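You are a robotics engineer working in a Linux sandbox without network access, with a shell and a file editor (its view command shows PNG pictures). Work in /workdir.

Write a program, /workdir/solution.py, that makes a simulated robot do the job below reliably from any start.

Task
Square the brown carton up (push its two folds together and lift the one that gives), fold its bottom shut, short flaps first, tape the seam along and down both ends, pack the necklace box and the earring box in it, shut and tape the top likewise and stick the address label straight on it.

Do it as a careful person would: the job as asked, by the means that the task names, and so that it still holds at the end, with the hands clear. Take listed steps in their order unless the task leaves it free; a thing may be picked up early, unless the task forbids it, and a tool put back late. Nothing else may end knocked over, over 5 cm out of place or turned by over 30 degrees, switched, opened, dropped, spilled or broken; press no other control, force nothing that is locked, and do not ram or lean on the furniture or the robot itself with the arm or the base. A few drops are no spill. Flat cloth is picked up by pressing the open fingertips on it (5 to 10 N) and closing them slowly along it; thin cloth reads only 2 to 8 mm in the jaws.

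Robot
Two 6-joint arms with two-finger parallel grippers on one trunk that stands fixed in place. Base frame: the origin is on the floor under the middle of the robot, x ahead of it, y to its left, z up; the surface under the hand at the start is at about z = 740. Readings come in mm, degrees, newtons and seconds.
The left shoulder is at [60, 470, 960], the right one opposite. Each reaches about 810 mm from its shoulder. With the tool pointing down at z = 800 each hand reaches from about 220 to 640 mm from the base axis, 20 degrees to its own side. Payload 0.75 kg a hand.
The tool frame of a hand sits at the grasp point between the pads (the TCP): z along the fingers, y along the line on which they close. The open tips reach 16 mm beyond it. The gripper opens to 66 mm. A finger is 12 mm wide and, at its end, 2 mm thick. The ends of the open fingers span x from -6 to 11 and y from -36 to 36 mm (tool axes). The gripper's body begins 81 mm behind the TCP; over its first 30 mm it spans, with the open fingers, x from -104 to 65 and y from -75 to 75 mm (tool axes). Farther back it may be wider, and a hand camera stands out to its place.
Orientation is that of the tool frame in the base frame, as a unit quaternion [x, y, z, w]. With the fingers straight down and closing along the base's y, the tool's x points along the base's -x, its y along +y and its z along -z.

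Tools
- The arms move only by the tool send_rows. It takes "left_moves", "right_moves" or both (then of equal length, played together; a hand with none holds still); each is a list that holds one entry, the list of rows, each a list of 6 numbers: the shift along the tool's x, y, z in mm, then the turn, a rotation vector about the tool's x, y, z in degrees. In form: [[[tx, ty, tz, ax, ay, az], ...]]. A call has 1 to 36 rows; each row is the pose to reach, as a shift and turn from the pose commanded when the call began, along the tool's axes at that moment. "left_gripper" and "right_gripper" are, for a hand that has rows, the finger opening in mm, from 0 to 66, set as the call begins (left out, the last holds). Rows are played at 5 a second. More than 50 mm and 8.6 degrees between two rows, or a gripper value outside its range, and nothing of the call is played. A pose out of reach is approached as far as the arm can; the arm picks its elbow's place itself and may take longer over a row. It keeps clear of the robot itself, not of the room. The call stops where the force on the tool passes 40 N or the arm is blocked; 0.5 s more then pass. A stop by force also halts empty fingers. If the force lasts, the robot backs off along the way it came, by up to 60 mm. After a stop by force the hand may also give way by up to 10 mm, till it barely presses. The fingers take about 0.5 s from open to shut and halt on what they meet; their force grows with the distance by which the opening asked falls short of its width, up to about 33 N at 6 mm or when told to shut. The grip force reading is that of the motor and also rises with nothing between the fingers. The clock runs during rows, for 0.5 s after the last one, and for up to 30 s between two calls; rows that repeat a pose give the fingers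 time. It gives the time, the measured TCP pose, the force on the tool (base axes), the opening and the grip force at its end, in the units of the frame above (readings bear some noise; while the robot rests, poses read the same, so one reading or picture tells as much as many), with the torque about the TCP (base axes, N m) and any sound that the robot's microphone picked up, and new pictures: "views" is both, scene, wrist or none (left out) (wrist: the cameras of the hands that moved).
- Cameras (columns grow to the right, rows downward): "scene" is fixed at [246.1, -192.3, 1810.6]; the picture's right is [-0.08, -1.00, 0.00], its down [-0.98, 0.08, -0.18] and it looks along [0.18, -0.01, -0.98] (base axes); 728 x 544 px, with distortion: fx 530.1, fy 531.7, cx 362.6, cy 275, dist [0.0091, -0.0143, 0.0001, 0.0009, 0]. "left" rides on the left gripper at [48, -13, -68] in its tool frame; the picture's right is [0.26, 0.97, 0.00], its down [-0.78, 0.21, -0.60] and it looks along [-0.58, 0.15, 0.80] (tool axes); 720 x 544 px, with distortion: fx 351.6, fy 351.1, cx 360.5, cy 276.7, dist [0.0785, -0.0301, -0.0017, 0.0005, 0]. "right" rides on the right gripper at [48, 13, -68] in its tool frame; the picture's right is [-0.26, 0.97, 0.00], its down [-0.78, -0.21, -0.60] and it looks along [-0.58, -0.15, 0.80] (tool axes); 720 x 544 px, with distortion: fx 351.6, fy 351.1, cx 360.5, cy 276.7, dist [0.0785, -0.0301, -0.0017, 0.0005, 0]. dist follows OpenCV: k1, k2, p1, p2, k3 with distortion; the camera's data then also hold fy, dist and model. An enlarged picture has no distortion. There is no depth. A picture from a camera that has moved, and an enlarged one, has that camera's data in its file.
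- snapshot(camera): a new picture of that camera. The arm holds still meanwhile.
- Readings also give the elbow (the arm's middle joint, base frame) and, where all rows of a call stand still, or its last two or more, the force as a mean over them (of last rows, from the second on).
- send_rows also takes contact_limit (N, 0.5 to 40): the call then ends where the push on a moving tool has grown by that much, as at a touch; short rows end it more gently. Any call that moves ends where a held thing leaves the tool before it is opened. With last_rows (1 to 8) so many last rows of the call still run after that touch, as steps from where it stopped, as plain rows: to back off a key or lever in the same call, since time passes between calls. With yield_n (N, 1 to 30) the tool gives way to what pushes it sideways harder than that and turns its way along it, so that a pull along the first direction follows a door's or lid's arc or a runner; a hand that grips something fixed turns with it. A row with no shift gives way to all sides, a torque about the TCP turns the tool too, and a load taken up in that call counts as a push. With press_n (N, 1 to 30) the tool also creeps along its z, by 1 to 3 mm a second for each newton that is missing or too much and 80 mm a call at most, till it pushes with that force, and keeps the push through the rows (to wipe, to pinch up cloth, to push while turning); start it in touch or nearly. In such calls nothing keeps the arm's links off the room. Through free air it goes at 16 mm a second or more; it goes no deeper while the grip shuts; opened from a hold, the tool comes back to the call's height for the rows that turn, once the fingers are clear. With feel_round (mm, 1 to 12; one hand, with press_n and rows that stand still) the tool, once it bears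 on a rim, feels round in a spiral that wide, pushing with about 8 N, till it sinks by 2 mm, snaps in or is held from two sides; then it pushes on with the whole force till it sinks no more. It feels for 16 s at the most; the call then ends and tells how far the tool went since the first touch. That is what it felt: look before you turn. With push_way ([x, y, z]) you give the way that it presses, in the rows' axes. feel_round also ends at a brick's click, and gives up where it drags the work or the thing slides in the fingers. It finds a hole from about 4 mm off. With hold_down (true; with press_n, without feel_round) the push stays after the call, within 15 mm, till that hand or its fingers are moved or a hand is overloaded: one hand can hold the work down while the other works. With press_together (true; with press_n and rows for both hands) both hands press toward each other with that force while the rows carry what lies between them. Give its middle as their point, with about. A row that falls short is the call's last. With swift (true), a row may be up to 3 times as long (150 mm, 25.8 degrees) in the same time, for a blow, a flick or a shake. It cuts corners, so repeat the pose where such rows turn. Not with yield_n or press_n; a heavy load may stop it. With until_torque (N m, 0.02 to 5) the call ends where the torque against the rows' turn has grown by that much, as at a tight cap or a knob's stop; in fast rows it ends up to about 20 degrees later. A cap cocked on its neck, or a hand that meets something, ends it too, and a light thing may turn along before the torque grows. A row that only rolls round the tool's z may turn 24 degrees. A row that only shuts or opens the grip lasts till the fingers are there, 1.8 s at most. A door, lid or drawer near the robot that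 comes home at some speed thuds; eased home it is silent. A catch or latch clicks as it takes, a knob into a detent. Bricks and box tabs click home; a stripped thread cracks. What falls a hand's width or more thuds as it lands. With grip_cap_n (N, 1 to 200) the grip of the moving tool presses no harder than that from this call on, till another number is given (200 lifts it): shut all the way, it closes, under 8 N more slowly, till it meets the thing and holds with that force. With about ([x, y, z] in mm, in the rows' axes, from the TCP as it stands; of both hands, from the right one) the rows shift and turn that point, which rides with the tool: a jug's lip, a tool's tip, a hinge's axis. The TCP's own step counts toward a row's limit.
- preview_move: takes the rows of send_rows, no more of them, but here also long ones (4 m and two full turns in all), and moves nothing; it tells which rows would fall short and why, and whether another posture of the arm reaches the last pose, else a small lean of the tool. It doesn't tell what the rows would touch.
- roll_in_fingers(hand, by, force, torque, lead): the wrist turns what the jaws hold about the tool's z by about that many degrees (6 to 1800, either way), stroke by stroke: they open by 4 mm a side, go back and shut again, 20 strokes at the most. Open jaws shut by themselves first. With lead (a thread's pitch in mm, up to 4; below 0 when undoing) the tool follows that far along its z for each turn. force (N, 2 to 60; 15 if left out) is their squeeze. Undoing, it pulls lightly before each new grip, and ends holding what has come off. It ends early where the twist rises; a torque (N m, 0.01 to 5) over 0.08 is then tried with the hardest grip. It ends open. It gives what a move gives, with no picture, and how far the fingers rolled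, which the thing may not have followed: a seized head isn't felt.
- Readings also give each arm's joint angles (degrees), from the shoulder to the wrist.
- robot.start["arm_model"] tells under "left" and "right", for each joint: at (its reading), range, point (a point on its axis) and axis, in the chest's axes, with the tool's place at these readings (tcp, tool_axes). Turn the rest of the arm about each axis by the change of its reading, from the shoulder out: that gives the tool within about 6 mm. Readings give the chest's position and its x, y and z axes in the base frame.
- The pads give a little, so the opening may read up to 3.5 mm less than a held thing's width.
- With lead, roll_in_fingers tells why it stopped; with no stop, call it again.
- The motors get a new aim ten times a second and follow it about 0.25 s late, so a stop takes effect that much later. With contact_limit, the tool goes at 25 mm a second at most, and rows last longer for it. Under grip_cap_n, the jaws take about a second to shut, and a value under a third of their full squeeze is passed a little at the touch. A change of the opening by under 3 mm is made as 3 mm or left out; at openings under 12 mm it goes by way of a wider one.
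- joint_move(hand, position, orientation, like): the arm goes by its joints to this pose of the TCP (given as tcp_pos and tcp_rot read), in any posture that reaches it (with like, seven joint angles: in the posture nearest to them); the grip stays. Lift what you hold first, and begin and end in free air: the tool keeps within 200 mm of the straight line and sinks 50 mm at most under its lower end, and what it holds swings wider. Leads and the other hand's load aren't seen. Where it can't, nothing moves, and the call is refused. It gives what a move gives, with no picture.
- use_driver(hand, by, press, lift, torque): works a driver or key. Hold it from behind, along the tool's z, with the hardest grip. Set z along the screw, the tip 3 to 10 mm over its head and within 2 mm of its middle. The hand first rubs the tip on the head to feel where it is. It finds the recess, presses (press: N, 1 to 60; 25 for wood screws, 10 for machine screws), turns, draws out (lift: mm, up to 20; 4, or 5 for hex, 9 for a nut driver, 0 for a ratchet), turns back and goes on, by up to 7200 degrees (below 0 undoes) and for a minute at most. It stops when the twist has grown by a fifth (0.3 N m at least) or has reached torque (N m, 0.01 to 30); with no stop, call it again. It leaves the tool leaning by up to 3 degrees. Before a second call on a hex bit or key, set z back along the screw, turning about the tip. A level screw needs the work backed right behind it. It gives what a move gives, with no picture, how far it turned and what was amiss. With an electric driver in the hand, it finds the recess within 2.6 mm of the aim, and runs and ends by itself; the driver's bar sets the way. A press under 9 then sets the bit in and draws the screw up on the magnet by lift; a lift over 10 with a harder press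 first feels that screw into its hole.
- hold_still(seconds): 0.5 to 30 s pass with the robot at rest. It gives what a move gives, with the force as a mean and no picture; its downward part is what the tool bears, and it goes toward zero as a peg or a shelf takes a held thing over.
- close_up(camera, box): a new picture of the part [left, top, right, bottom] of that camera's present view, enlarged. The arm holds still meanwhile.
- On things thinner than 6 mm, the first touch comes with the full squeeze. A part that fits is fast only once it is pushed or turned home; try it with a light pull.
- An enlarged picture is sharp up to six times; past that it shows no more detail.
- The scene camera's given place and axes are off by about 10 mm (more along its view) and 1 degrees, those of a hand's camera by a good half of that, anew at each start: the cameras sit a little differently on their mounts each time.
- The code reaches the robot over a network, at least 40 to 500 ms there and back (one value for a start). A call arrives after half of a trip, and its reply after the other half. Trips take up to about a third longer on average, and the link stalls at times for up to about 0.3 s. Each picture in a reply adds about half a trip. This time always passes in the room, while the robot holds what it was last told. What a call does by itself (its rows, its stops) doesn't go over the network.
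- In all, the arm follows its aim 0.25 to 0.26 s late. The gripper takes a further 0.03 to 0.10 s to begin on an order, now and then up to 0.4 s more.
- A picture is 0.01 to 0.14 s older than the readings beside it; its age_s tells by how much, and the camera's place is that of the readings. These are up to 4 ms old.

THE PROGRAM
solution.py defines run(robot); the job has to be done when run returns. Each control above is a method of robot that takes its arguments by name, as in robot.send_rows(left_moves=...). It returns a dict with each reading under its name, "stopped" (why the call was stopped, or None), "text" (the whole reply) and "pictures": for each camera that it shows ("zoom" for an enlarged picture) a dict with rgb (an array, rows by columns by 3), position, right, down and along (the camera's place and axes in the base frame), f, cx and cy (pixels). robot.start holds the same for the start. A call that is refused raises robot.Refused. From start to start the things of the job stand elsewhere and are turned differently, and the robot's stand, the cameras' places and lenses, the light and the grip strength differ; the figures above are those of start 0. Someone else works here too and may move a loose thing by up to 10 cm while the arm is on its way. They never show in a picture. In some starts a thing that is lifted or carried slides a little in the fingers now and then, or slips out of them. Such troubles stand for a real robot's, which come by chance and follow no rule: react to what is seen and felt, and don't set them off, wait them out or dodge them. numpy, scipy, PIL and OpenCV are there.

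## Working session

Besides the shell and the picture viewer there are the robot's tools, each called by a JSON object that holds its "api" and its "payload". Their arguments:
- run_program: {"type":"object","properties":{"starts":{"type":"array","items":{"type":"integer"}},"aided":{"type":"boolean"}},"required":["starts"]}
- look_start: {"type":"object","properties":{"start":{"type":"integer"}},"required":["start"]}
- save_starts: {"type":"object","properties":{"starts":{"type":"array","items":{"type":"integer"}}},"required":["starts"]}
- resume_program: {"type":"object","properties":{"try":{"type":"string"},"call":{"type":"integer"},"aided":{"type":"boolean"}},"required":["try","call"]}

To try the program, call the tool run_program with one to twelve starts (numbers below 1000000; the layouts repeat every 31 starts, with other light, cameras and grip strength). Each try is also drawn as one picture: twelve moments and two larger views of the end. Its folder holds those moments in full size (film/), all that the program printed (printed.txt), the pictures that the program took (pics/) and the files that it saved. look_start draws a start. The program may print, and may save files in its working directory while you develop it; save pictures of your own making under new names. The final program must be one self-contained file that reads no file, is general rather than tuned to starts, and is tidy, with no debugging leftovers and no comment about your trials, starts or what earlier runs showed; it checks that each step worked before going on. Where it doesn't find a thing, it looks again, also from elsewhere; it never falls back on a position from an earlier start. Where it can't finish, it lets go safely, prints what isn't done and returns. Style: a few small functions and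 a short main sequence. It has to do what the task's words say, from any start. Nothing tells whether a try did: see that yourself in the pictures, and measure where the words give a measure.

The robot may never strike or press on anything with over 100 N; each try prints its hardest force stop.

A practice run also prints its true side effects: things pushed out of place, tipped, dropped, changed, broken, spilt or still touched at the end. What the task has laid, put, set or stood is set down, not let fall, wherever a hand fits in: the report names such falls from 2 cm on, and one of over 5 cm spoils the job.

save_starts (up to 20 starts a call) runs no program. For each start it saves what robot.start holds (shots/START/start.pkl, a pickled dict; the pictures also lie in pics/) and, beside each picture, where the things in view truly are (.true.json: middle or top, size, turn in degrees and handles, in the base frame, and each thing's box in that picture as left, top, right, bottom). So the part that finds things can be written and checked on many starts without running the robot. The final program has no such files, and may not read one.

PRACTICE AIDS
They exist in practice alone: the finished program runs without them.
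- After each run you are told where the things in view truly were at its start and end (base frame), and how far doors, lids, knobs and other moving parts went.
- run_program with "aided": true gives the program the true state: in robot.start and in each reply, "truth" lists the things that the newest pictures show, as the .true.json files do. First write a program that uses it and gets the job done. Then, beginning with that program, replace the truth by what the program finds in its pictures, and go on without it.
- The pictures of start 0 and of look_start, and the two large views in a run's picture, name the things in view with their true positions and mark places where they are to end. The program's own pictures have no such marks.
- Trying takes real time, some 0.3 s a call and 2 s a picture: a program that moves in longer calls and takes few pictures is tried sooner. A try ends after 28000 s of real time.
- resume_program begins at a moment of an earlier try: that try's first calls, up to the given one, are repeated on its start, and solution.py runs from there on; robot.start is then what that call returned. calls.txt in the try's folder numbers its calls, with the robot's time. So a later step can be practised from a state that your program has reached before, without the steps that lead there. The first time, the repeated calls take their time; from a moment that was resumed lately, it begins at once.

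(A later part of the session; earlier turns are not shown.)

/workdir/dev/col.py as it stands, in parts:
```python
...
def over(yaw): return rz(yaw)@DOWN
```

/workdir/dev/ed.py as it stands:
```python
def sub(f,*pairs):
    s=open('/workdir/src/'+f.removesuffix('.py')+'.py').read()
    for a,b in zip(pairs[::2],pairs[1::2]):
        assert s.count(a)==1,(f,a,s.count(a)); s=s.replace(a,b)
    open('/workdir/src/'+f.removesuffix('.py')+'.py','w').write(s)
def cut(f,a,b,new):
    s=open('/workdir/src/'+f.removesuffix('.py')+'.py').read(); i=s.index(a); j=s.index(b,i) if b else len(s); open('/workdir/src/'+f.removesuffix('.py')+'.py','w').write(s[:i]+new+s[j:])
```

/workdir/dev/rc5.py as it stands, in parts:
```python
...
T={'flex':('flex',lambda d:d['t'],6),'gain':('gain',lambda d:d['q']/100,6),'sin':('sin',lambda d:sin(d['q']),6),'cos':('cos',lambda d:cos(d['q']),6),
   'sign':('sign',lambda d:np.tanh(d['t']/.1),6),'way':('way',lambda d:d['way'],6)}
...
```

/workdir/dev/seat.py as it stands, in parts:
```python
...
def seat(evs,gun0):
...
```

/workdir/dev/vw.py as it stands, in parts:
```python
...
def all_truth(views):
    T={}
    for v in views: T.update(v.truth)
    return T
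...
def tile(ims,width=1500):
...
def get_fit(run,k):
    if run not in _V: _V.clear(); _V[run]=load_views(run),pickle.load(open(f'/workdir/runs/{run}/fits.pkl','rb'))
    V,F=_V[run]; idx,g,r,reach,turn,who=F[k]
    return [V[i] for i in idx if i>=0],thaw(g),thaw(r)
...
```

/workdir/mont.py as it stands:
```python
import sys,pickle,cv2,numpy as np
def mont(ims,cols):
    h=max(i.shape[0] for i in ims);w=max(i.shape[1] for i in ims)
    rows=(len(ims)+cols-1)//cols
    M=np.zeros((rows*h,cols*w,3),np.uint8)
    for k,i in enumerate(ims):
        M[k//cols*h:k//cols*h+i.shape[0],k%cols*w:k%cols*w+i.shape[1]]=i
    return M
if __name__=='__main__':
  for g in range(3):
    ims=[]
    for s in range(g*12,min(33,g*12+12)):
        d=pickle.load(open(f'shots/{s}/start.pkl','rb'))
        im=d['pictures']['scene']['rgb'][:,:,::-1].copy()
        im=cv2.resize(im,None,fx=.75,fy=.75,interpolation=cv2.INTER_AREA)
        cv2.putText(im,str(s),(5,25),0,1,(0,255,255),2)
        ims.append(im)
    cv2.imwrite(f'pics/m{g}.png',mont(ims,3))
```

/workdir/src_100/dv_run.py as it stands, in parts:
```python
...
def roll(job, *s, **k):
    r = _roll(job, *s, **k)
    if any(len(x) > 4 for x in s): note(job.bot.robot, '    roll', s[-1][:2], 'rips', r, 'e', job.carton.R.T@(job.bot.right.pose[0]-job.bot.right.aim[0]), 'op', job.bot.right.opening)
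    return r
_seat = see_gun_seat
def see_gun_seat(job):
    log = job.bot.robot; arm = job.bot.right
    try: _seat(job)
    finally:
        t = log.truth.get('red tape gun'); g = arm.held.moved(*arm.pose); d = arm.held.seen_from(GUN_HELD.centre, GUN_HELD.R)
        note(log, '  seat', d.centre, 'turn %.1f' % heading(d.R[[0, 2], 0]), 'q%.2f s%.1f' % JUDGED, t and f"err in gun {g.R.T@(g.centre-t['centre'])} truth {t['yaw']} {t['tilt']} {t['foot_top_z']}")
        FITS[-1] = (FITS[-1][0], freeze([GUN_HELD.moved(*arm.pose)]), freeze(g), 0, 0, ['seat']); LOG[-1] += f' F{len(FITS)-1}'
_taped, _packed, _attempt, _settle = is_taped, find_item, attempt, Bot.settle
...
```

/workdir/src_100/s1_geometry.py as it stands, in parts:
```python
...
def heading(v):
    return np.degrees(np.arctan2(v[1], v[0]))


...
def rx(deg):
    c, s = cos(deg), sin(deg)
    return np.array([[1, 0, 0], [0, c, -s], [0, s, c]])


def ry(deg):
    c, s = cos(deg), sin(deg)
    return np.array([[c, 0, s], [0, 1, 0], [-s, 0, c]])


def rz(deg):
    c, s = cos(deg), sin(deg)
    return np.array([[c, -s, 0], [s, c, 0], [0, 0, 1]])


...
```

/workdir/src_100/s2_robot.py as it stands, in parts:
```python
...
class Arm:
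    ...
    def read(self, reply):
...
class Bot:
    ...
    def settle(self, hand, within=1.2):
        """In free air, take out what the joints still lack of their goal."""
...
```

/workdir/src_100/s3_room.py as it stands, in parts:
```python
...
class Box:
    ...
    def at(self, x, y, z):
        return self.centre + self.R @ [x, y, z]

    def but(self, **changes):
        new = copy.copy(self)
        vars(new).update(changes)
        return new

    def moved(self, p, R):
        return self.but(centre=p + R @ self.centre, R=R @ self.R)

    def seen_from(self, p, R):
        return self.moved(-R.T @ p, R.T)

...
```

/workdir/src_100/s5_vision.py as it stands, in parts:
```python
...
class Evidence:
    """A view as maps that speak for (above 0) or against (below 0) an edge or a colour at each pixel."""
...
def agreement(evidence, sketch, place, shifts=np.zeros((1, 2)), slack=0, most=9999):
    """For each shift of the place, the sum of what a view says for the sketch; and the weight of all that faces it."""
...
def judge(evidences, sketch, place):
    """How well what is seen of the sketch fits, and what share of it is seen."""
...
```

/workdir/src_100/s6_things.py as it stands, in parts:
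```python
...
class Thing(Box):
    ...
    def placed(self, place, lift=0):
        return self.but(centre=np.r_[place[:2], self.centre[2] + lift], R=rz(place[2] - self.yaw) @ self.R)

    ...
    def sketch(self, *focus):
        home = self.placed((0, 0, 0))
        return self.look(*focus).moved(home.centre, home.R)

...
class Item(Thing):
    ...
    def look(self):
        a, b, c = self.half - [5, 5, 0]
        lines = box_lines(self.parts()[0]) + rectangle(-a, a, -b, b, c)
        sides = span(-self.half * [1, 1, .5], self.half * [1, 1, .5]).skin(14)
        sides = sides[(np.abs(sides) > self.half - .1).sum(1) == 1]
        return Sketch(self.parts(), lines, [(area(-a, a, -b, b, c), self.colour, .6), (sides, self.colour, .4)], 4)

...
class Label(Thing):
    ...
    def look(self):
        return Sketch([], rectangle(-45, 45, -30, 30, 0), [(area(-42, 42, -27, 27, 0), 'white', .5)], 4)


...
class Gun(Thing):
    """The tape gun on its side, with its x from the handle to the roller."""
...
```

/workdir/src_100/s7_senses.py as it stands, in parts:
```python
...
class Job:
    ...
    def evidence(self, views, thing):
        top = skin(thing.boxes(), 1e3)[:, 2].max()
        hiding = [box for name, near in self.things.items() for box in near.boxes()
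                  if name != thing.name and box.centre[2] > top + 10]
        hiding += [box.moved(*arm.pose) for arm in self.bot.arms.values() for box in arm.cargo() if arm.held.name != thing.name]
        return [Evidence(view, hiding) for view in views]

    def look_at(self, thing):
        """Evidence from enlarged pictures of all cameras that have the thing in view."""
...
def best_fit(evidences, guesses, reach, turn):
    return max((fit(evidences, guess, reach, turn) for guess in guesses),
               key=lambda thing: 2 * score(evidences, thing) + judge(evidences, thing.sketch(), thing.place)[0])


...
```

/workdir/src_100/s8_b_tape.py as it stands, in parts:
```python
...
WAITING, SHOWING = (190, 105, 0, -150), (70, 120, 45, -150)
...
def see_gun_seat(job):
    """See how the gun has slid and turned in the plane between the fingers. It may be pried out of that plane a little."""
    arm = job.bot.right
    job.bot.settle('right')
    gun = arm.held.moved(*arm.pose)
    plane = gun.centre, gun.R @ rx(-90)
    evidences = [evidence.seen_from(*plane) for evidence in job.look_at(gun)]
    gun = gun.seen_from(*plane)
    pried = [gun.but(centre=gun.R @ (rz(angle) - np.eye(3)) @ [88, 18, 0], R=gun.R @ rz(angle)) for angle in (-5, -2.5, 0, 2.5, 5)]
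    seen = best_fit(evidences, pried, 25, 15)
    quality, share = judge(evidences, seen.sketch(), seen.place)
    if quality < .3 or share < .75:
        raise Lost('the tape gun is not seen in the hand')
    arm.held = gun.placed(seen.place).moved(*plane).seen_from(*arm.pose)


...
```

```bash
cd /workdir; cat src/s4_calib.py; grep -h " calib " runs/100_*/log.txt | sed 's/moved.*//' | cut -c1-330
```

```text
# ---------------------------------------------------------------- calibration on the leaflet

PARKED = {'left': np.array([-10., -25, 110, 0, 90, 0]), 'right': np.array([-25., -25, 110, 0, 90, 0])}
GLANCES = {'right': [((280, -480, 1160), -50), ((470, -480, 1160), 100), ((460, -450, 1030), 120), ((460, 50, 1030), 120),
                     ((380, -50, 930), -30), ((380, 50, 930), 30), ((300, -300, 930), 0), ((460, -300, 1030), -120)],
           'left': [((380, 50, 930), 0), ((300, -150, 930), -30), ((300, -50, 930), 30), ((380, -150, 1030), -120),
                    ((460, 150, 1250), 90), ((460, 150, 1250), -90), ((460, 150, 1250), -120), ((380, 150, 1030), -90),
                    ((380, 150, 1030), -120)]}
SURROUNDINGS = [PLATFORM, span((175, -900, 640), (1100, 1100, TABLE)), span((745, -900, TABLE), (1100, 1100, 860))]
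ARM_SPREAD = [8, 8, 8, .5, .5] + [1, .6, .6, 2, 2, 3] + [1, 4, .7, .3, .3]
ERROR_SPREAD = np.array(ARM_SPREAD * 2 + [15, 15, 15, 1.2, 1.2, 1.2] + [150, 15, .05])


def camera_mount(hand):
    s = SIDE[hand]
    return np.array([48, -13 * s, -68]), frame([-.58, .15 * s, .8], np.array([-.78, .21 * s, -.6]))


def eye_pose(hand, place, target, roll=0, dip=12):
    """Tool pose that puts the hand's camera at the place, with the target so many degrees above its axis."""
    offset, mount = camera_mount(hand)
    R = frame(np.subtract(target, place), Z) @ rz(roll) @ rx(-dip) @ mount.T
    return place - R @ offset, R


def leaflet_axes(yaw=0, slope=30):
    return rz(yaw) @ ry(slope) @ frame(X, -Z)


def match_spots(a, b, spots):
    """Where spots of one grey picture lie in another that is nearly aligned with it."""
    def peak(before, at, after):
        return .5 * (before - after) / min(before - 2 * at + after, -1e-9)

    found = []
    for x, y in spots:
        fit = cv2.matchTemplate(b[y - 15:y + 16, x - 15:x + 16], a[y - 11:y + 12, x - 11:x + 12], cv2.TM_CCOEFF_NORMED)
        j, i = np.unravel_index(fit.argmax(), fit.shape)
        if fit[j, i] > .9 and 0 < min(i, j) and max(i, j) < 8:
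            found.append([(x, y), (x + i - 4 + peak(*fit[j, i - 1:i + 2]), y + j - 4 + peak(*fit[j - 1:j + 2, i]))])
    return np.array(found, float).reshape(-1, 2, 2).transpose(1, 0, 2)


def match_leaflet(first, view, leaflet):
    """Pixels of the same spots of the leaflet in two views, or None."""
    size = np.array([760, 520])
    grid = np.dstack(np.meshgrid(*map(np.arange, size))).astype(float)

    def place(xy):
        return leaflet.centre + (xy - size / 2) @ leaflet.R[:, :2].T

    def flat(source, xy):
        return cv2.cvtColor(source.sample(place(xy)), cv2.COLOR_RGB2GRAY)

    def mapping(here, there, within):
        H, good = cv2.findHomography(here, there, cv2.RANSAC, within) if len(here) >= 15 else (None, None)
        return (H, good.ravel() > 0) if H is not None and good.sum() >= 15 else (None, None)

    a, sift = flat(first, grid), cv2.SIFT_create(contrastThreshold=.02)
    (keys_a, marks_a), (keys_b, marks_b) = (sift.detectAndCompute(image, None) for image in (a, flat(view, grid)))
    if min(len(keys_a), len(keys_b)) < 20:
        return None
    pairs = [m for m, second in cv2.BFMatcher().knnMatch(marks_a, marks_b, 2) if m.distance < .8 * second.distance]
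    H, _ = mapping(np.array([keys_a[m.queryIdx].pt for m in pairs]), np.array([keys_b[m.trainIdx].pt for m in pairs]), 2)
    spots = cv2.goodFeaturesToTrack(a, 300, .02, 9).reshape(-1, 2).astype(int)
    spots = spots[((spots >= 16) & (spots < size - 16)).all(1)]
    for _ in range(2):
        if H is None:
            return None
        b = flat(view, cv2.perspectiveTransform(grid, H))
        here, there = match_spots(*(cv2.GaussianBlur(image, (0, 0), 1) for image in (a, b)), spots)
        there = cv2.perspectiveTransform(there[None], H)[0] if len(there) else there
        H, good = mapping(here, there, .7)
    return None if H is None else (first.pixels(place(here[good])), view.pixels(place(there[good])))


def fit_errors(first, matches, middle):
    """The errors of each camera (mount, joint offsets, footing), the leaflet's bulk, and the miss that remains in pixels."""
    def errors(x):
        return {'left': np.split(x[:16], [5, 11]), 'right': np.split(x[16:32], [5, 11]), 'scene': [x[32:38]]}

    def spots(x, pixels):
        normal = leaflet_axes(x[39], 30 + x[40])[:, 2]
        return first.on_plane(pixels, middle + x[38] * X, normal, first.corrected(*errors(x)[first.camera]))

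    def misses(scaled, damped):
        x = scaled * ERROR_SPREAD
        return np.concatenate([damped(view.pixels(spots(x, here), view.corrected(*errors(x)[view.camera])) - there).ravel()
                               for view, here, there in matches] + [2 * scaled])

    rough = least_squares(misses, np.zeros(len(ERROR_SPREAD)), max_nfev=15, args=[np.positive])
    fit = least_squares(misses, rough.x, max_nfev=15, args=[np.arcsinh])
    x = fit.x * ERROR_SPREAD
    point, axes = np.median(spots(x, np.vstack([here for _, here, _ in matches])), 0), leaflet_axes(x[39], 30 + x[40])
    bulk = Box(point + axes[:, 1] * (TABLE + 133 - point[2]) / axes[2, 1], axes, (500, 305, 10))
    return errors(x), bulk, np.median(np.abs(fit.fun))


def calibrate(bot, aside):
    """Look at the leaflet from many postures to learn how arms and cameras truly stand. Gives its bulk."""
    leaflet, matches = Box((740, -200, 870), leaflet_axes(), (500, 305, 10)), []

    def room():
        return SURROUNDINGS + [span((175, -900, TABLE), (1100, 1100, 860)), leaflet]

    def glance(hand, place, roll, dip=12):
        for q in postures(hand, *eye_pose(hand, place, leaflet.at(0, -30, 0), roll, dip))[:1]:
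            if joint_margin(q) > 2 and clearances(hand, q, 66, room()).min() > 20:
                travel(bot, hand, q, room())
                return bot.view(hand)
        return None

    def add(view):
        match = view and match_leaflet(first, view, leaflet)
        matches.extend([(view, *match)] if match else [])

    bot.swing(PARKED)
    first = glance('right', (300, aside - 250, 1040), 0, 20)
    for hand, glances in GLANCES.items():
        for place, roll in glances:
            add(glance(hand, place, roll))
            if len(matches) == 2:
                leaflet = fit_errors(first, matches, leaflet.centre)[1]
        travel(bot, hand, PARKED[hand], room())
    add(bot.view('scene', bot.view().box_round(leaflet.skin())))
    cameras = [view.camera for view, _, _ in matches]
    if min(cameras.count('left'), cameras.count('right'), 5 * cameras.count('scene')) < 5:
        raise Trouble('the leaflet was not seen well enough to calibrate the cameras')
    errors, leaflet, miss = fit_errors(first, matches, leaflet.centre)
    if miss > .6:
        raise Trouble('the views of the leaflet do not agree')
    bot.scene_error, = errors['scene']
    for hand, arm in bot.arms.items():
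        arm.mount, arm.offsets, arm.footing = errors[hand]
        bot.wait(.5)
        bot.jump(hand)
    return leaflet


67 159s     calib rrrrrrrrllllllllls miss 0.08 [ 771.5 -263.9  873. ] [3.43, 3.38, -6.45, 0.12, 0.01, 0.67, 0.15, -0.63, -0.05, -0.81, 0.0, -0.12, -0.38, 0.0, 0.04, 0.17] [-0.45, -1.88, -9.2, -0.24, -0.18, -0.48, 0.02, -0.02, -0.69, 1.87, -2.75, 0.15, 0.27, 0.0, -0.07, -0.01] [array([-7. ,  1.6, -1.1,  0.5,  0.1, -1.4])] 
67 154s     calib rrrrrrrrllllllllls miss 0.10 [ 750.9 -203.7  873. ] [0.76, -5.05, -5.78, -0.28, 0.39, -0.86, -0.1, 0.46, 1.79, -1.36, 2.97, 0.05, 3.87, -0.05, -0.14, -0.12] [5.63, 5.33, -0.99, -0.43, -0.57, -1.26, -0.11, 0.03, 4.94, -1.3, -2.78, -0.03, -3.46, 0.01, 0.24, -0.03] [array([-2.6, -5.7, 18.5,  0.2, -1.3,  1.7])] 
67 149s     calib rrrrrrrrllllllllls miss 0.11 [ 868.6 -153.9  873. ] [-0.6, 5.37, -5.62, -0.17, -0.46, -0.05, -0.44, -0.07, -0.06, 2.27, -1.06, 0.1, 0.36, -0.05, 0.24, 0.3] [-1.6, -0.93, -8.47, -0.04, 0.53, 0.3, 0.19, 0.06, -0.92, 1.91, 4.25, -0.03, -0.22, 0.05, -0.09, -0.21] [array([-15.3,  -2. ,  -1.3,  -0.1,   0.5,   0.5])] 
67 148s     calib rrrrrrrrllllllllls miss 0.16 [ 813.2 -135.7  873. ] [1.99, 2.09, 1.5, 0.47, -0.35, -0.56, 0.24, -0.3, 3.71, -0.92, -0.69, -0.1, 4.85, -0.05, -0.36, 0.1] [1.1, 6.48, 5.58, 0.43, -0.24, -2.1, 0.32, 0.46, 4.72, 0.59, -2.43, 0.12, -5.0, 0.07, 0.55, -0.37] [array([-3. ,  2.1, -7.1,  0.1, -0. , -0.4])] 
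67 154s     calib rrrrrrrrllllllllls miss 0.10 [842.4 -79.7 873. ] [-3.43, 12.51, 14.73, -0.29, -0.47, 0.12, 0.25, -0.02, -1.52, 0.84, -0.47, 0.05, -1.44, -0.03, 0.08, -0.23] [1.0, -5.56, 8.45, -0.19, -0.27, 0.7, 0.49, -0.21, -1.07, -0.98, 1.7, -0.11, 0.6, 0.02, 0.08, -0.36] [array([14. , 11.9,  4. ,  0.4, -0.1, -0. ])] 
67 154s     calib rrrrrrrrllllllllls miss 0.14 [ 779.4 -189.8  873. ] [0.32, -0.93, 15.39, -0.37, -0.58, 0.09, -0.59, -0.02, -0.65, 3.27, -0.33, -0.0, 1.37, -0.11, 0.24, 0.49] [-1.7, 4.0, 0.41, -0.08, 0.04, -0.04, -0.42, 0.05, 1.1, 2.49, -0.02, -0.0, -2.22, 0.12, 0.13, 0.42] [array([ 1.2, 12. , -2.5, -0. , -0.5, -0. ])] 
67 147s     calib rrrrrrrrllllllllls miss 0.11 [ 834.2 -136.   873. ] [-0.7, 3.37, 3.39, -0.31, 0.4, -1.82, -0.09, 0.09, 3.02, 0.64, 0.37, 0.11, 2.72, -0.01, -0.18, 0.03] [-0.9, -0.83, -6.42, -0.09, -0.14, -0.15, 0.22, -0.56, 2.99, -2.38, -1.06, -0.12, -2.55, -0.01, 0.14, -0.07] [array([ 2.7, -2.4, 11.7,  0.5,  0.4,  0.4])] 
67 179s     calib rrrrrrrrllllllllls miss 0.09 [ 798.2 -206.1  873. ] [5.7, -0.7, -8.62, 0.1, 0.46, -0.07, -0.05, -0.32, 0.73, -1.45, -0.63, -0.02, 0.92, 0.01, 0.04, 0.12] [6.37, 3.16, 0.89, 0.31, -0.09, 0.14, 0.13, 0.02, -0.58, -0.99, -0.18, 0.0, -0.71, 0.03, -0.03, -0.13] [array([  5.3,  -2.8, -17.7,   0.1,  -0.1,  -0.5])] 
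67 158s     calib rrrrrrrrllllllllls miss 0.14 [ 663.9 -132.8  873. ] [-4.97, 4.32, 4.81, -0.22, -0.21, -0.41, 0.29, -0.61, 4.19, -1.03, 0.58, -0.05, 2.84, 0.09, -0.37, 0.19] [-2.75, -2.15, 6.54, -0.2, -0.73, -1.04, -0.21, 0.34, 0.19, 2.28, 0.35, 0.05, -2.43, -0.07, 0.01, 0.13] [array([-0.3, -5.8, -9.4,  0.2,  0.3, -0.3])] 
67 154s     calib rrrrrrrrllllllllls miss 0.12 [ 673.2 -129.5  873. ] [-7.68, -5.54, -0.67, -0.07, -0.28, 1.02, 0.19, -0.39, -1.6, -2.22, -1.26, -0.19, 1.76, -0.06, -0.06, 0.1] [-1.64, -1.53, 3.39, 0.29, -0.16, -1.44, 0.08, -0.1, 3.14, 0.4, 5.46, 0.17, -1.22, 0.09, 0.29, 0.02] [array([  4. ,  -7.5, -10.7,  -1. ,   0. ,  -0.8])] 
67 164s     calib rrrrrrrrllllllllls miss 0.09 [761.2 -96.1 873. ] [6.53, 0.9, -3.33, 0.16, 0.02, -1.11, -0.11, -0.29, 2.54, 1.24, -2.33, 0.19, 0.45, 0.05, -0.16, 0.2] [-0.09, 7.78, 1.7, 0.39, 0.14, 0.93, -0.18, 0.02, -2.09, -0.41, 0.19, -0.18, -0.42, -0.04, 0.07, 0.23] [array([-0.4, -0.3, -1.3, -0.4,  0.3,  1.5])] 
67 169s     calib rrrrrrrrllllllllls miss 0.09 [ 816.1 -133.4  873. ] [-1.5, 7.09, -3.89, -0.12, -0.02, -0.17, -0.24, -0.3, -0.13, 0.82, 5.46, 0.06, -0.47, 0.01, 0.07, 0.33] [4.7, -4.38, -5.6, -0.06, -0.19, 0.36, 0.24, -0.64, -0.68, 0.01, 7.45, -0.06, 0.08, -0.02, -0.05, 0.12] [array([-1.8,  5.4,  1.6, -0.2, -0.8,  0.5])] 
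```

```bash
cd /workdir; cat > /tmp/a.py <<'E'
src=open('/workdir/dev/seat.py').read().split("if __name__")[0]; exec(src)
from scipy.optimize import differential_evolution as de
ims=[]
for run,k in (('100_start19',34),('100_start19',56),('100_start19',70),('100_start17',33),('100_start27',31)):
    vs,g,r=get_fit(run,k); evs=[Evidence(v) for v in vs[1:]]; T=all_truth(vs).get('red tape gun'); gun0=g[0]
    sk=Gun().look()
    def pose(x):
        M=ry(-x[3])@rz(x[4])@rx(x[5]); return gun0.centre+gun0.R@x[:3],gun0.R@M
    def cost(x,slack):
        p,R=pose(x); s=[agreement(e.seen_from(p,R),sk,(0,0,0),slack=slack) for e in evs]
        return -sum(a[0] for a,_ in s)/sum(w for _,w in s)
    res=de(cost,[(-15,25),(-20,20),(-15,25),(-10,12),(-7,7),(-8,8)],args=(1,),seed=1,popsize=25,maxiter=60,polish=False,tol=0)
    p,R=pose(res.x); G=Gun().but(centre=p,R=R)
    print(run,k,res.x,round(res.fun,2),'vs truth',R.T@(p-T['centre']), 'handle',R.T@(G.at(-93,-18,0)-T['handles'][0]))
    ims+=[over(v,G,1,gain=1.1,pad=40) for v in vs[1:]]
tile(ims,1500)
E
OMP_NUM_THREADS=1 python3 /tmp/a.py
```

```text
100_start19 34 [-13.3   3.9   4.9  -4.8  -5.5   4.8] -0.43 vs truth [-19.9   1.6   2.1] handle [-22.8  10.6  15. ]
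100_start19 56 [ -9.6   3.4 -13.6  -5.4  -6.6   5.1] -0.36 vs truth [-22.2  -0.2   2.1] handle [-25.9  10.7  17.1]
100_start19 70 [  0.4 -12.4   8.4   0.3  -6.8   3.1] -0.46 vs truth [-5.4 -9.1  4.2] handle [-6.8 -3.  10. ]
100_start17 33 [-1.2 -2.5 10.3 -1.2 -6.6  2.7] -0.46 vs truth [-4.1  4.6 -5.6] handle [-6.8 15.   2.1]
100_start27 31 [-12.    8.6   7.7   2.7  -4.   -0.3] -0.67 vs truth [-15.6   7.7   0.9] handle [-16.6  12.9   1.9]
```

View /workdir/pics/a.png

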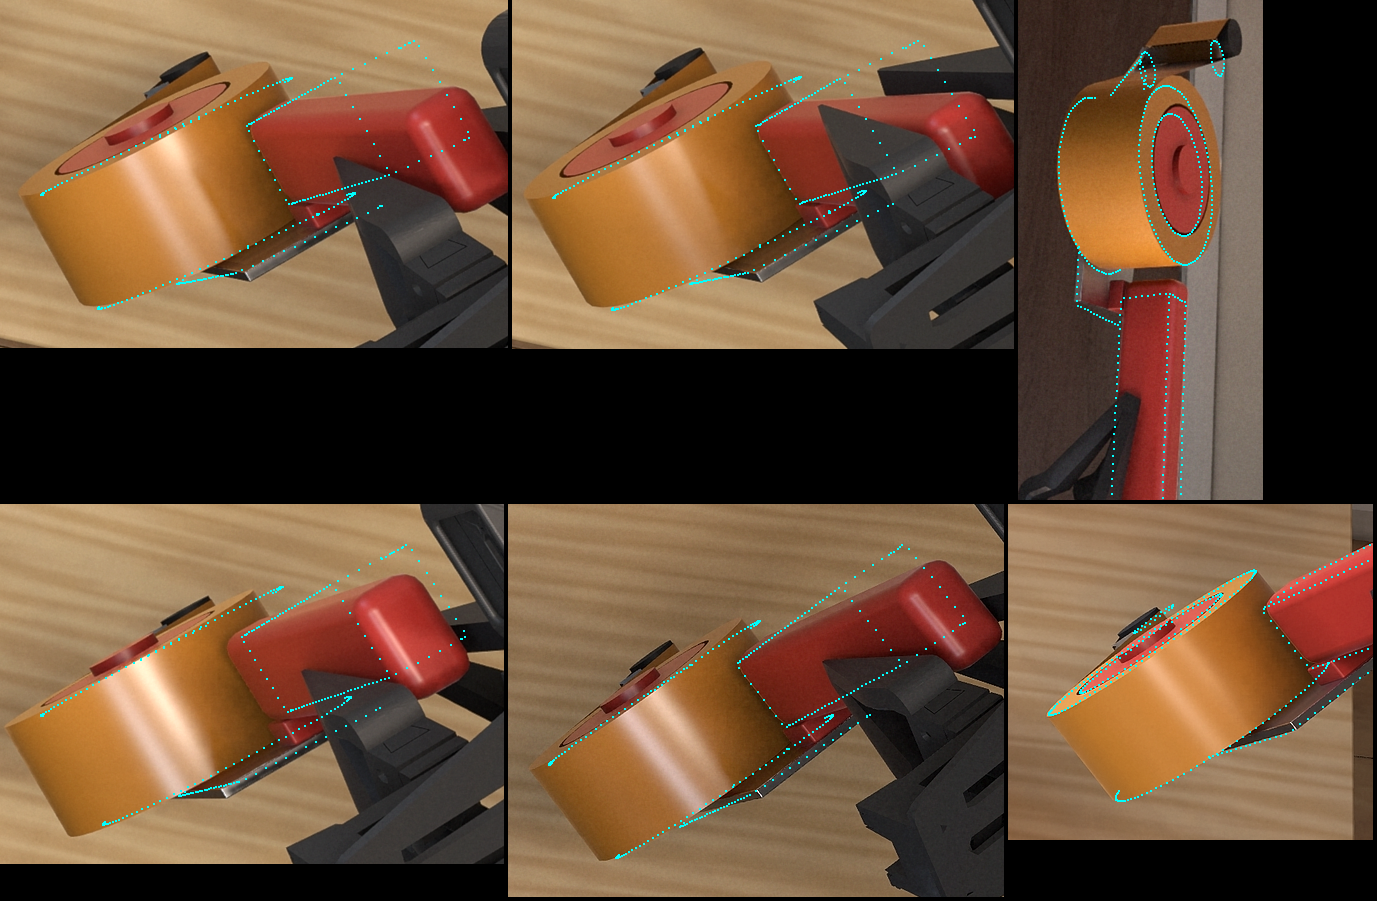

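```bash
cd /workdir; cat > /tmp/a.py <<'E'
src=open('/workdir/dev/seat.py').read().split("if __name__")[0]; exec(src)
for run,k in (('100_start0',69),('100_start1',47),('100_start1',110),('100_start12',40),('100_start12',75),('100_start16',33),('100_start16',67),('100_start24',77)):
  out=f'{run} {k}'
  for pry in (0,1.6,-1.6):
    evidences=[]
    for kk in (k+1,k):
        vs,g,r=get_fit(run,kk); gun0=g[0]; T=all_truth(vs).get('red tape gun')
        M=rz(pry*(kk!=k))
        gg=gun0.but(centre=gun0.centre+gun0.R @ (M - np.eye(3)) @ [88, 18, 0], R=gun0.R @ M)
        plane = gg.centre, gg.R @ rx(-90)
        evidences+=[Evidence(v).seen_from(*plane) for v in vs]
    gun=gun0.seen_from(*plane)
    pried = [gun.but(centre=gun.R @ (rz(angle) - np.eye(3)) @ [88, 18, 0], R=gun.R @ rz(angle)) for angle in (-5, -2.5, 0, 2.5, 5)]
    seen = best_fit(evidences, pried, 25, 15)
    q,s=judge(evidences, seen.sketch(), seen.place)
    d=gun.placed(seen.place).moved(*plane).seen_from(gun0.centre,gun0.R); S=seen.moved(*plane); e=S.R.T@(S.centre-T['centre'])
    out+=f' | {d.centre[0]:5.1f} {d.centre[2]:5.1f} t{heading(d.R[[0,2],0]):5.1f} q{q:.2f} s{s:.1f} e{e}'
  print(out)
E
OMP_NUM_THREADS=1 python3 /tmp/a.py
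cat > /tmp/b.py <<'E'
exec(open('dev/vw.py').read())
ims=[]
for run,k in (('100_start0',70),('100_start1',48),('100_start12',76),('100_start16',34),('100_start24',78)):
    vs,g,r=get_fit(run,k)
    ims.append(over(vs[-1],r,.65,crop=False,gain=1.1))
tile(ims,1500)
E
python3 /tmp/b.py
```

```text
100_start0 69 |  10.9   8.6 t  2.9 q0.65 s1.7 e[ 2.8 -4.  -4.2] |  11.5   9.0 t  3.0 q0.63 s1.7 e[ 3.9 -7.7 -3.8] |  11.1   9.0 t  4.5 q0.62 s1.7 e[ 3.4 -7.7 -3.9]
100_start1 47 |   5.2  10.4 t  5.5 q0.58 s1.5 e[ 2.9 -2.8  7.8] |   3.3   7.9 t  3.8 q0.63 s1.5 e[ 0.6 -2.9  5.5] |   1.1   8.6 t  4.6 q0.62 s1.5 e[-1.6  1.   6.4]
100_start1 110 |  -4.4   6.0 t  6.8 q0.53 s1.4 e[-5.   1.6  2.8] |   1.1   8.6 t  5.7 q0.58 s1.4 e[ 0.7 -2.2  4.7] |   1.0   9.2 t  5.6 q0.58 s1.5 e[0.6 1.6 5.3]
100_start12 40 |  10.0   8.6 t  5.0 q0.63 s1.8 e[ 3.4 -5.6 -3.1] |  10.5   8.6 t  4.9 q0.62 s1.9 e[ 4.5 -9.3 -3.2] |  20.0   9.6 t  4.8 q0.60 s1.9 e[14.1 -8.5 -2.9]
100_start12 75 |  16.6   8.2 t  3.6 q0.55 s1.6 e[ 9.9 -5.1 -1.8] |   3.3   6.4 t  3.1 q0.51 s1.6 e[-3.5 -5.7 -2.7] |   8.2   7.5 t  3.6 q0.52 s1.5 e[ 1.1 -1.7 -1.9]
100_start16 33 |   0.3   9.0 t  5.3 q0.75 s1.4 e[-3.7  1.3  2.7] |   0.2   8.8 t  5.3 q0.70 s1.4 e[-3.7 -2.7  2.6] |   0.1   9.2 t  5.0 q0.70 s1.4 e[-3.7  5.3  3. ]
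100_start16 67 |   0.9   8.2 t  5.2 q0.68 s1.6 e[-3.8  1.7  2.2] |   1.3   8.2 t  5.1 q0.66 s1.6 e[-3.3 -2.3  2.1] |   2.1   8.2 t  5.4 q0.67 s1.6 e[-2.7  1.7  2.1]
100_start24 77 |   4.5   6.7 t  4.3 q0.59 s1.9 e[ 3.6 -6.2 -6.8] |   0.4   6.0 t  4.3 q0.60 s1.9 e[-0.5 -6.3 -7.2] |   3.5   7.1 t  4.7 q0.61 s1.9 e[ 2.6 -6.2 -6.4]
```

View /workdir/pics/a.png

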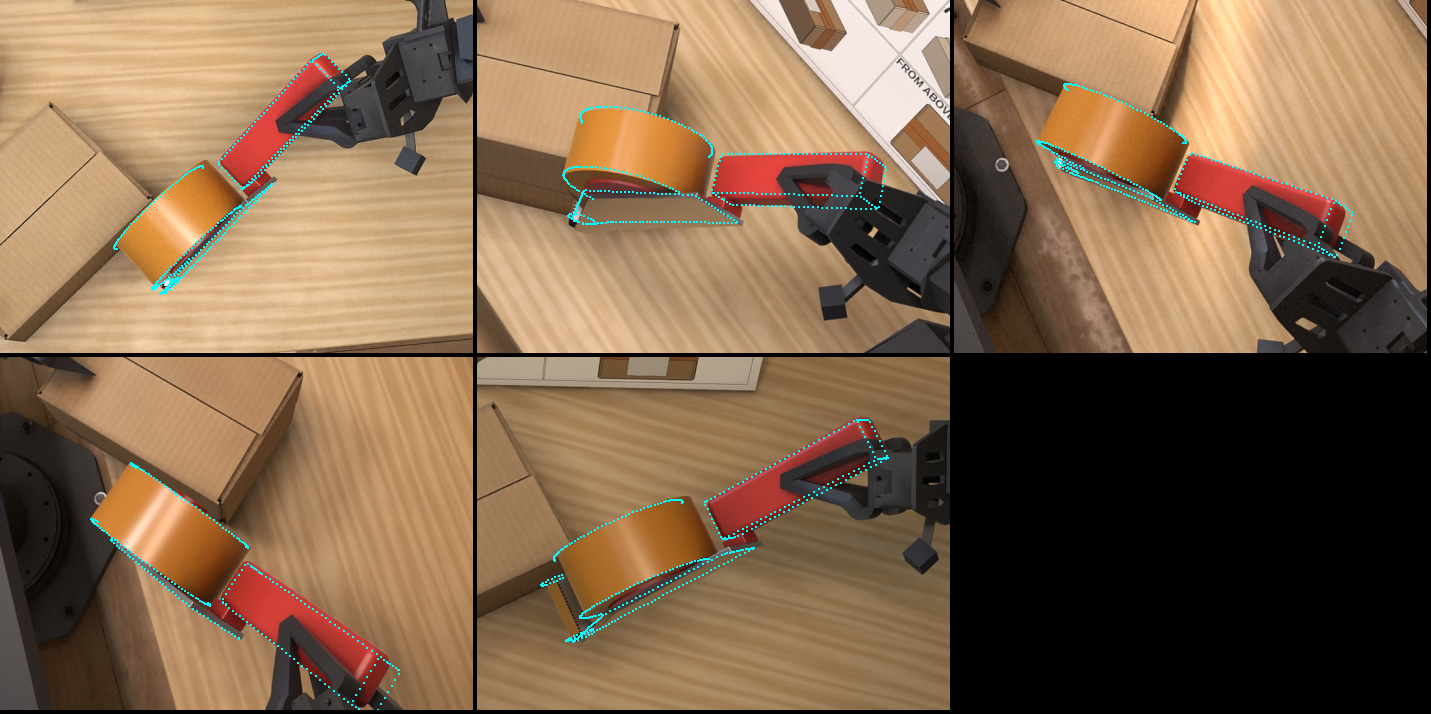

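```bash
cd /workdir; python3 - <<'E'
exec(open('dev/ed.py').read())
sub('s8_b_tape','''    arm = job.bot.right
    job.bot.settle('right')
    gun = arm.held.moved(*arm.pose)
    plane = gun.centre, gun.R @ rx(-90)
    evidences = [evidence.seen_from(*plane) for evidence in job.look_at(gun)]
''','''    arm, evidences = job.bot.right, []
    for station in (SHOWING, WAITING):
        roll(job, station, turn=3)
        job.bot.settle('right')
        gun = arm.held.moved(*arm.pose)
        plane = gun.centre, gun.R @ rx(-90)
        evidences += [evidence.seen_from(*plane) for evidence in job.look_at(gun)]
''','share < .75','share < 1','''        try:
            see_gun_seat(job)
        except Lost:
            roll(job, SHOWING, turn=3)
            see_gun_seat(job)
''','''        see_gun_seat(job)
''','"""See how the gun has slid and turned in the plane between the fingers. It may be pried out of that plane a little."""',
'"""See, at two slants, how the gun has slid and turned in the plane between the fingers. It may be pried out of that a little."""')
E
W=170 ./lg 100_start24 305 400; echo; W=170 ./lg 100_start12 150 215; echo;  W=170 ./lg 100_start0 745 790
```

```text
313 seat [3.8 1 11.9] turn 8.8 q0.69 s0.9 err in gun [-3.2 -0.6 -8.4] truth 41 85 [950,1261] F30
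317 roll (15,64.25) rips 1 e [-1.9 -3.5 4.8] op 21.8
318 roll (15,64.25) rips 0 e [-2.8 -3.9 4.5] op 21.8
319 roll (100,64.25) rips 2 e [-4.5 -3.6 2.3] op 22.1
321 roll (120.5,42) rips 1 e [-3.4 -4 3.9] op 22.9
322 roll (122.5,0) rips 1 e [-4.9 -0.6 1.2] op 22.8
329 F31 l<tape_far_half [388 -82 -50] q0.71 s1.9 ls err [-2.3 -7.7 -0.5] yaw -0.9 shear 88.5/None flaps [90,92,90,90]/[99,91,96,90]
329 TAPE_NEAR_HALF
335 seat [2.4 1.2 15.5] turn 8.2 q0.65 s1.7 err in gun [-4.1 6.1 -8.3] truth -79 92 [950,1266] F32
340 F33 e<tape_near_half [388 -82 -50] q0.73 s1.4 ls err [-1.2 -7.3 -0.5] yaw -1.1 shear 88.5/88.3 flaps [90,92,90,90]/[99,91,96,90]
347 force right 33 J3 56 ['roll_on_wall','tape_near_half']
347 roll (-120.5,2) rips 0 e [-0.4 -2.5 -4 ] op 22.9
348 roll (-122.5,53) rips 2 e [-1 1.2 -2.5] op 21.8
355 F34 tape_near_half<shut_and_tape [386 -81 -50] q0.70 s0.9 ls err [-1.6 -9.4 -0.5] yaw -0.9 shear 88.5/88.4 flaps [90,89,90,92]/[99,91,96,90]
359 force right 30 J3 53 ['land_roller','roll_on_top']
360 roll (-88,64.25) rips 1 e [2.4 -2.5 8.1] op 21.8
361 roll (-88,64.25) rips 0 e [2.8 -3.7 1.9] op 21.8
362 roll (30,64.25) rips 0 e [-1.4 -4.7 1.8] op 21.8
365 roll (-88,64.25) rips 0 e [1.5 -2.1 2.1] op 21.8
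366 roll (-88,64.25) rips 0 e [1.8 -4.8 2 ] op 21.8
367 roll (30,64.25) rips 0 e [-0 -4.9 1.6] op 21.8
369 force right 31 J3 50 ['land_roller','roll_on_top']
370 roll (-88,64.25) rips 1 e [0.5 -0.2 2.3] op 21.8
371 roll (-88,64.25) rips 0 e [1.2 -2.8 2.1] op 21.8
372 roll (30,64.25) rips 2 e [-1.7 -5.9 1.6] op 21.8
374 PUT_GUN_DOWN
384 F35 find<release_gun tape g [497 -581 3] q0.67 s1.7 rls err [-16.3 -10.6 -0.3]
389 F36 shut_and_tape [385 -79 -50] q0.70 s2.8 rls err [-2.9 -7 -0.5] yaw -0.8 shear 88.5/None flaps [90,92,90,89]/[98,-,-,91]
389 BARE_ENDS
395 taped [48 0 52.2] False view 131
398 taped [-48 0 52.2] False view 132
398 TROUBLE Trouble('a part of the seam has no tape') ['shut_and_tape:2372']

152 F15 e<drag_flat [468 -203 -117] q0.49 s1 rls err [-0.4 -4.9 -0.3] yaw -0.1 tilt 0 shear 2/2 flaps [0,0,0,0]/[0,0,0,0]
155 force left 30 J3 49 ['drag_flat','square_carton']
157 force left 29 J3 50 ['rise','leave']
163 F16 l<drag_flat [464 -273 -90] q0.48 s2.2 rls err [-0.5 -4.9 -0.2] yaw -0.4 tilt 0 flaps [0,0,0,0]/[-,-,-,-]
163 SQUARE_UP
170 F17 e<square_up [464 -273 -90] q0.45 s2 rls err [-1.1 -5.1 -0.1] yaw -0.4 tilt 0 shear 2/2 flaps [0,0,0,0]/[0,0,0,0]
184 TROUBLE Trouble('stopped in row 1 (right hand): the force on the tool passed its limit at 40 N (the readings are from after the stop)') ['square_carton:2353','square_
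188 views 72 {'brown carton': ([465,-193,742],-90,0),'necklace box': ([416,239,755],-135,0),'earring box': ([541,213,757],-92,0)}
188 RECOVER
202 F18 find<recover [464 -273 -91] q0.48 s2.2 rls err [-0.3 -4.8 -0.2] yaw -0.5 tilt 0 flaps [0,0,0,0]/[-,-,-,-]
203 F19 find<recover tape g [548 -627 2] q0.81 s0.4 l no truth
207 F21 search<find tape g [548 -627 2] q0.79 s0.4 l no truth
209 F22 find<find_item earrin [546 206 -3] q0.60 s2 rs err [4.6 -6.8 -0.7]
209 packed earring box False (array([-486.4,10.9,-72.6]),89,0)
211 F23 find<find_item neckla [419 234 -45] q0.91 s1.8 rs err [3.4 -4.6 -0.5]
211 packed necklace box False (array([-511.3,8.9,52.6]),46,0)
211 SQUARE_UP

746 F76 shut_and_tape<shut_top [407 -24 -52] q0.65 s2.9 rls err [-0.4 -2.6 0.2] yaw -0.6 flaps [90,92,90,92]/[-,-,-,-]
746 BARE_ENDS
752 taped [48 0 52.2] True view 255
752 taped [108.5 0 28 ] True view 255
755 taped [-48 0 52.2] True view 256
755 taped [-108.5 0 28 ] True view 256
755 == 7 put the tape gun back
755 == 8 stick the label on
755 PEEL_LABEL
756 TROUBLE NoWay('the left arm has no free way') ['stick_label:2401','peel_label:2269','engage:1359','travel:626','route:584']
760 views 257 {'brown carton': ([465,29,792],-51,90)}
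760 RECOVER
769 F77 find<recover [407 -25 -52] q0.64 s2.9 rls err [-0.4 -2.9 0.2] yaw -0.6 flaps [90,92,90,92]/[-,-,-,-]
771 F78 find<recover tape g [447 -497 -5] q0.71 s1.8 ls no truth
771 SLIDE_SHUT
780 F79 e<clasp [408 -26 -51] q0.66 s1.7 rls err [0.5 -4.7 0.2] yaw -0.5 shear 91.5/87.9 flaps [90,92,90,92]/[90,90,90,90]
782 clasp 1 gap 0 slack -0.7
783 clasp 4 gap 0 slack -1.4
784 clasp 1 gap 0 slack -0.8
```

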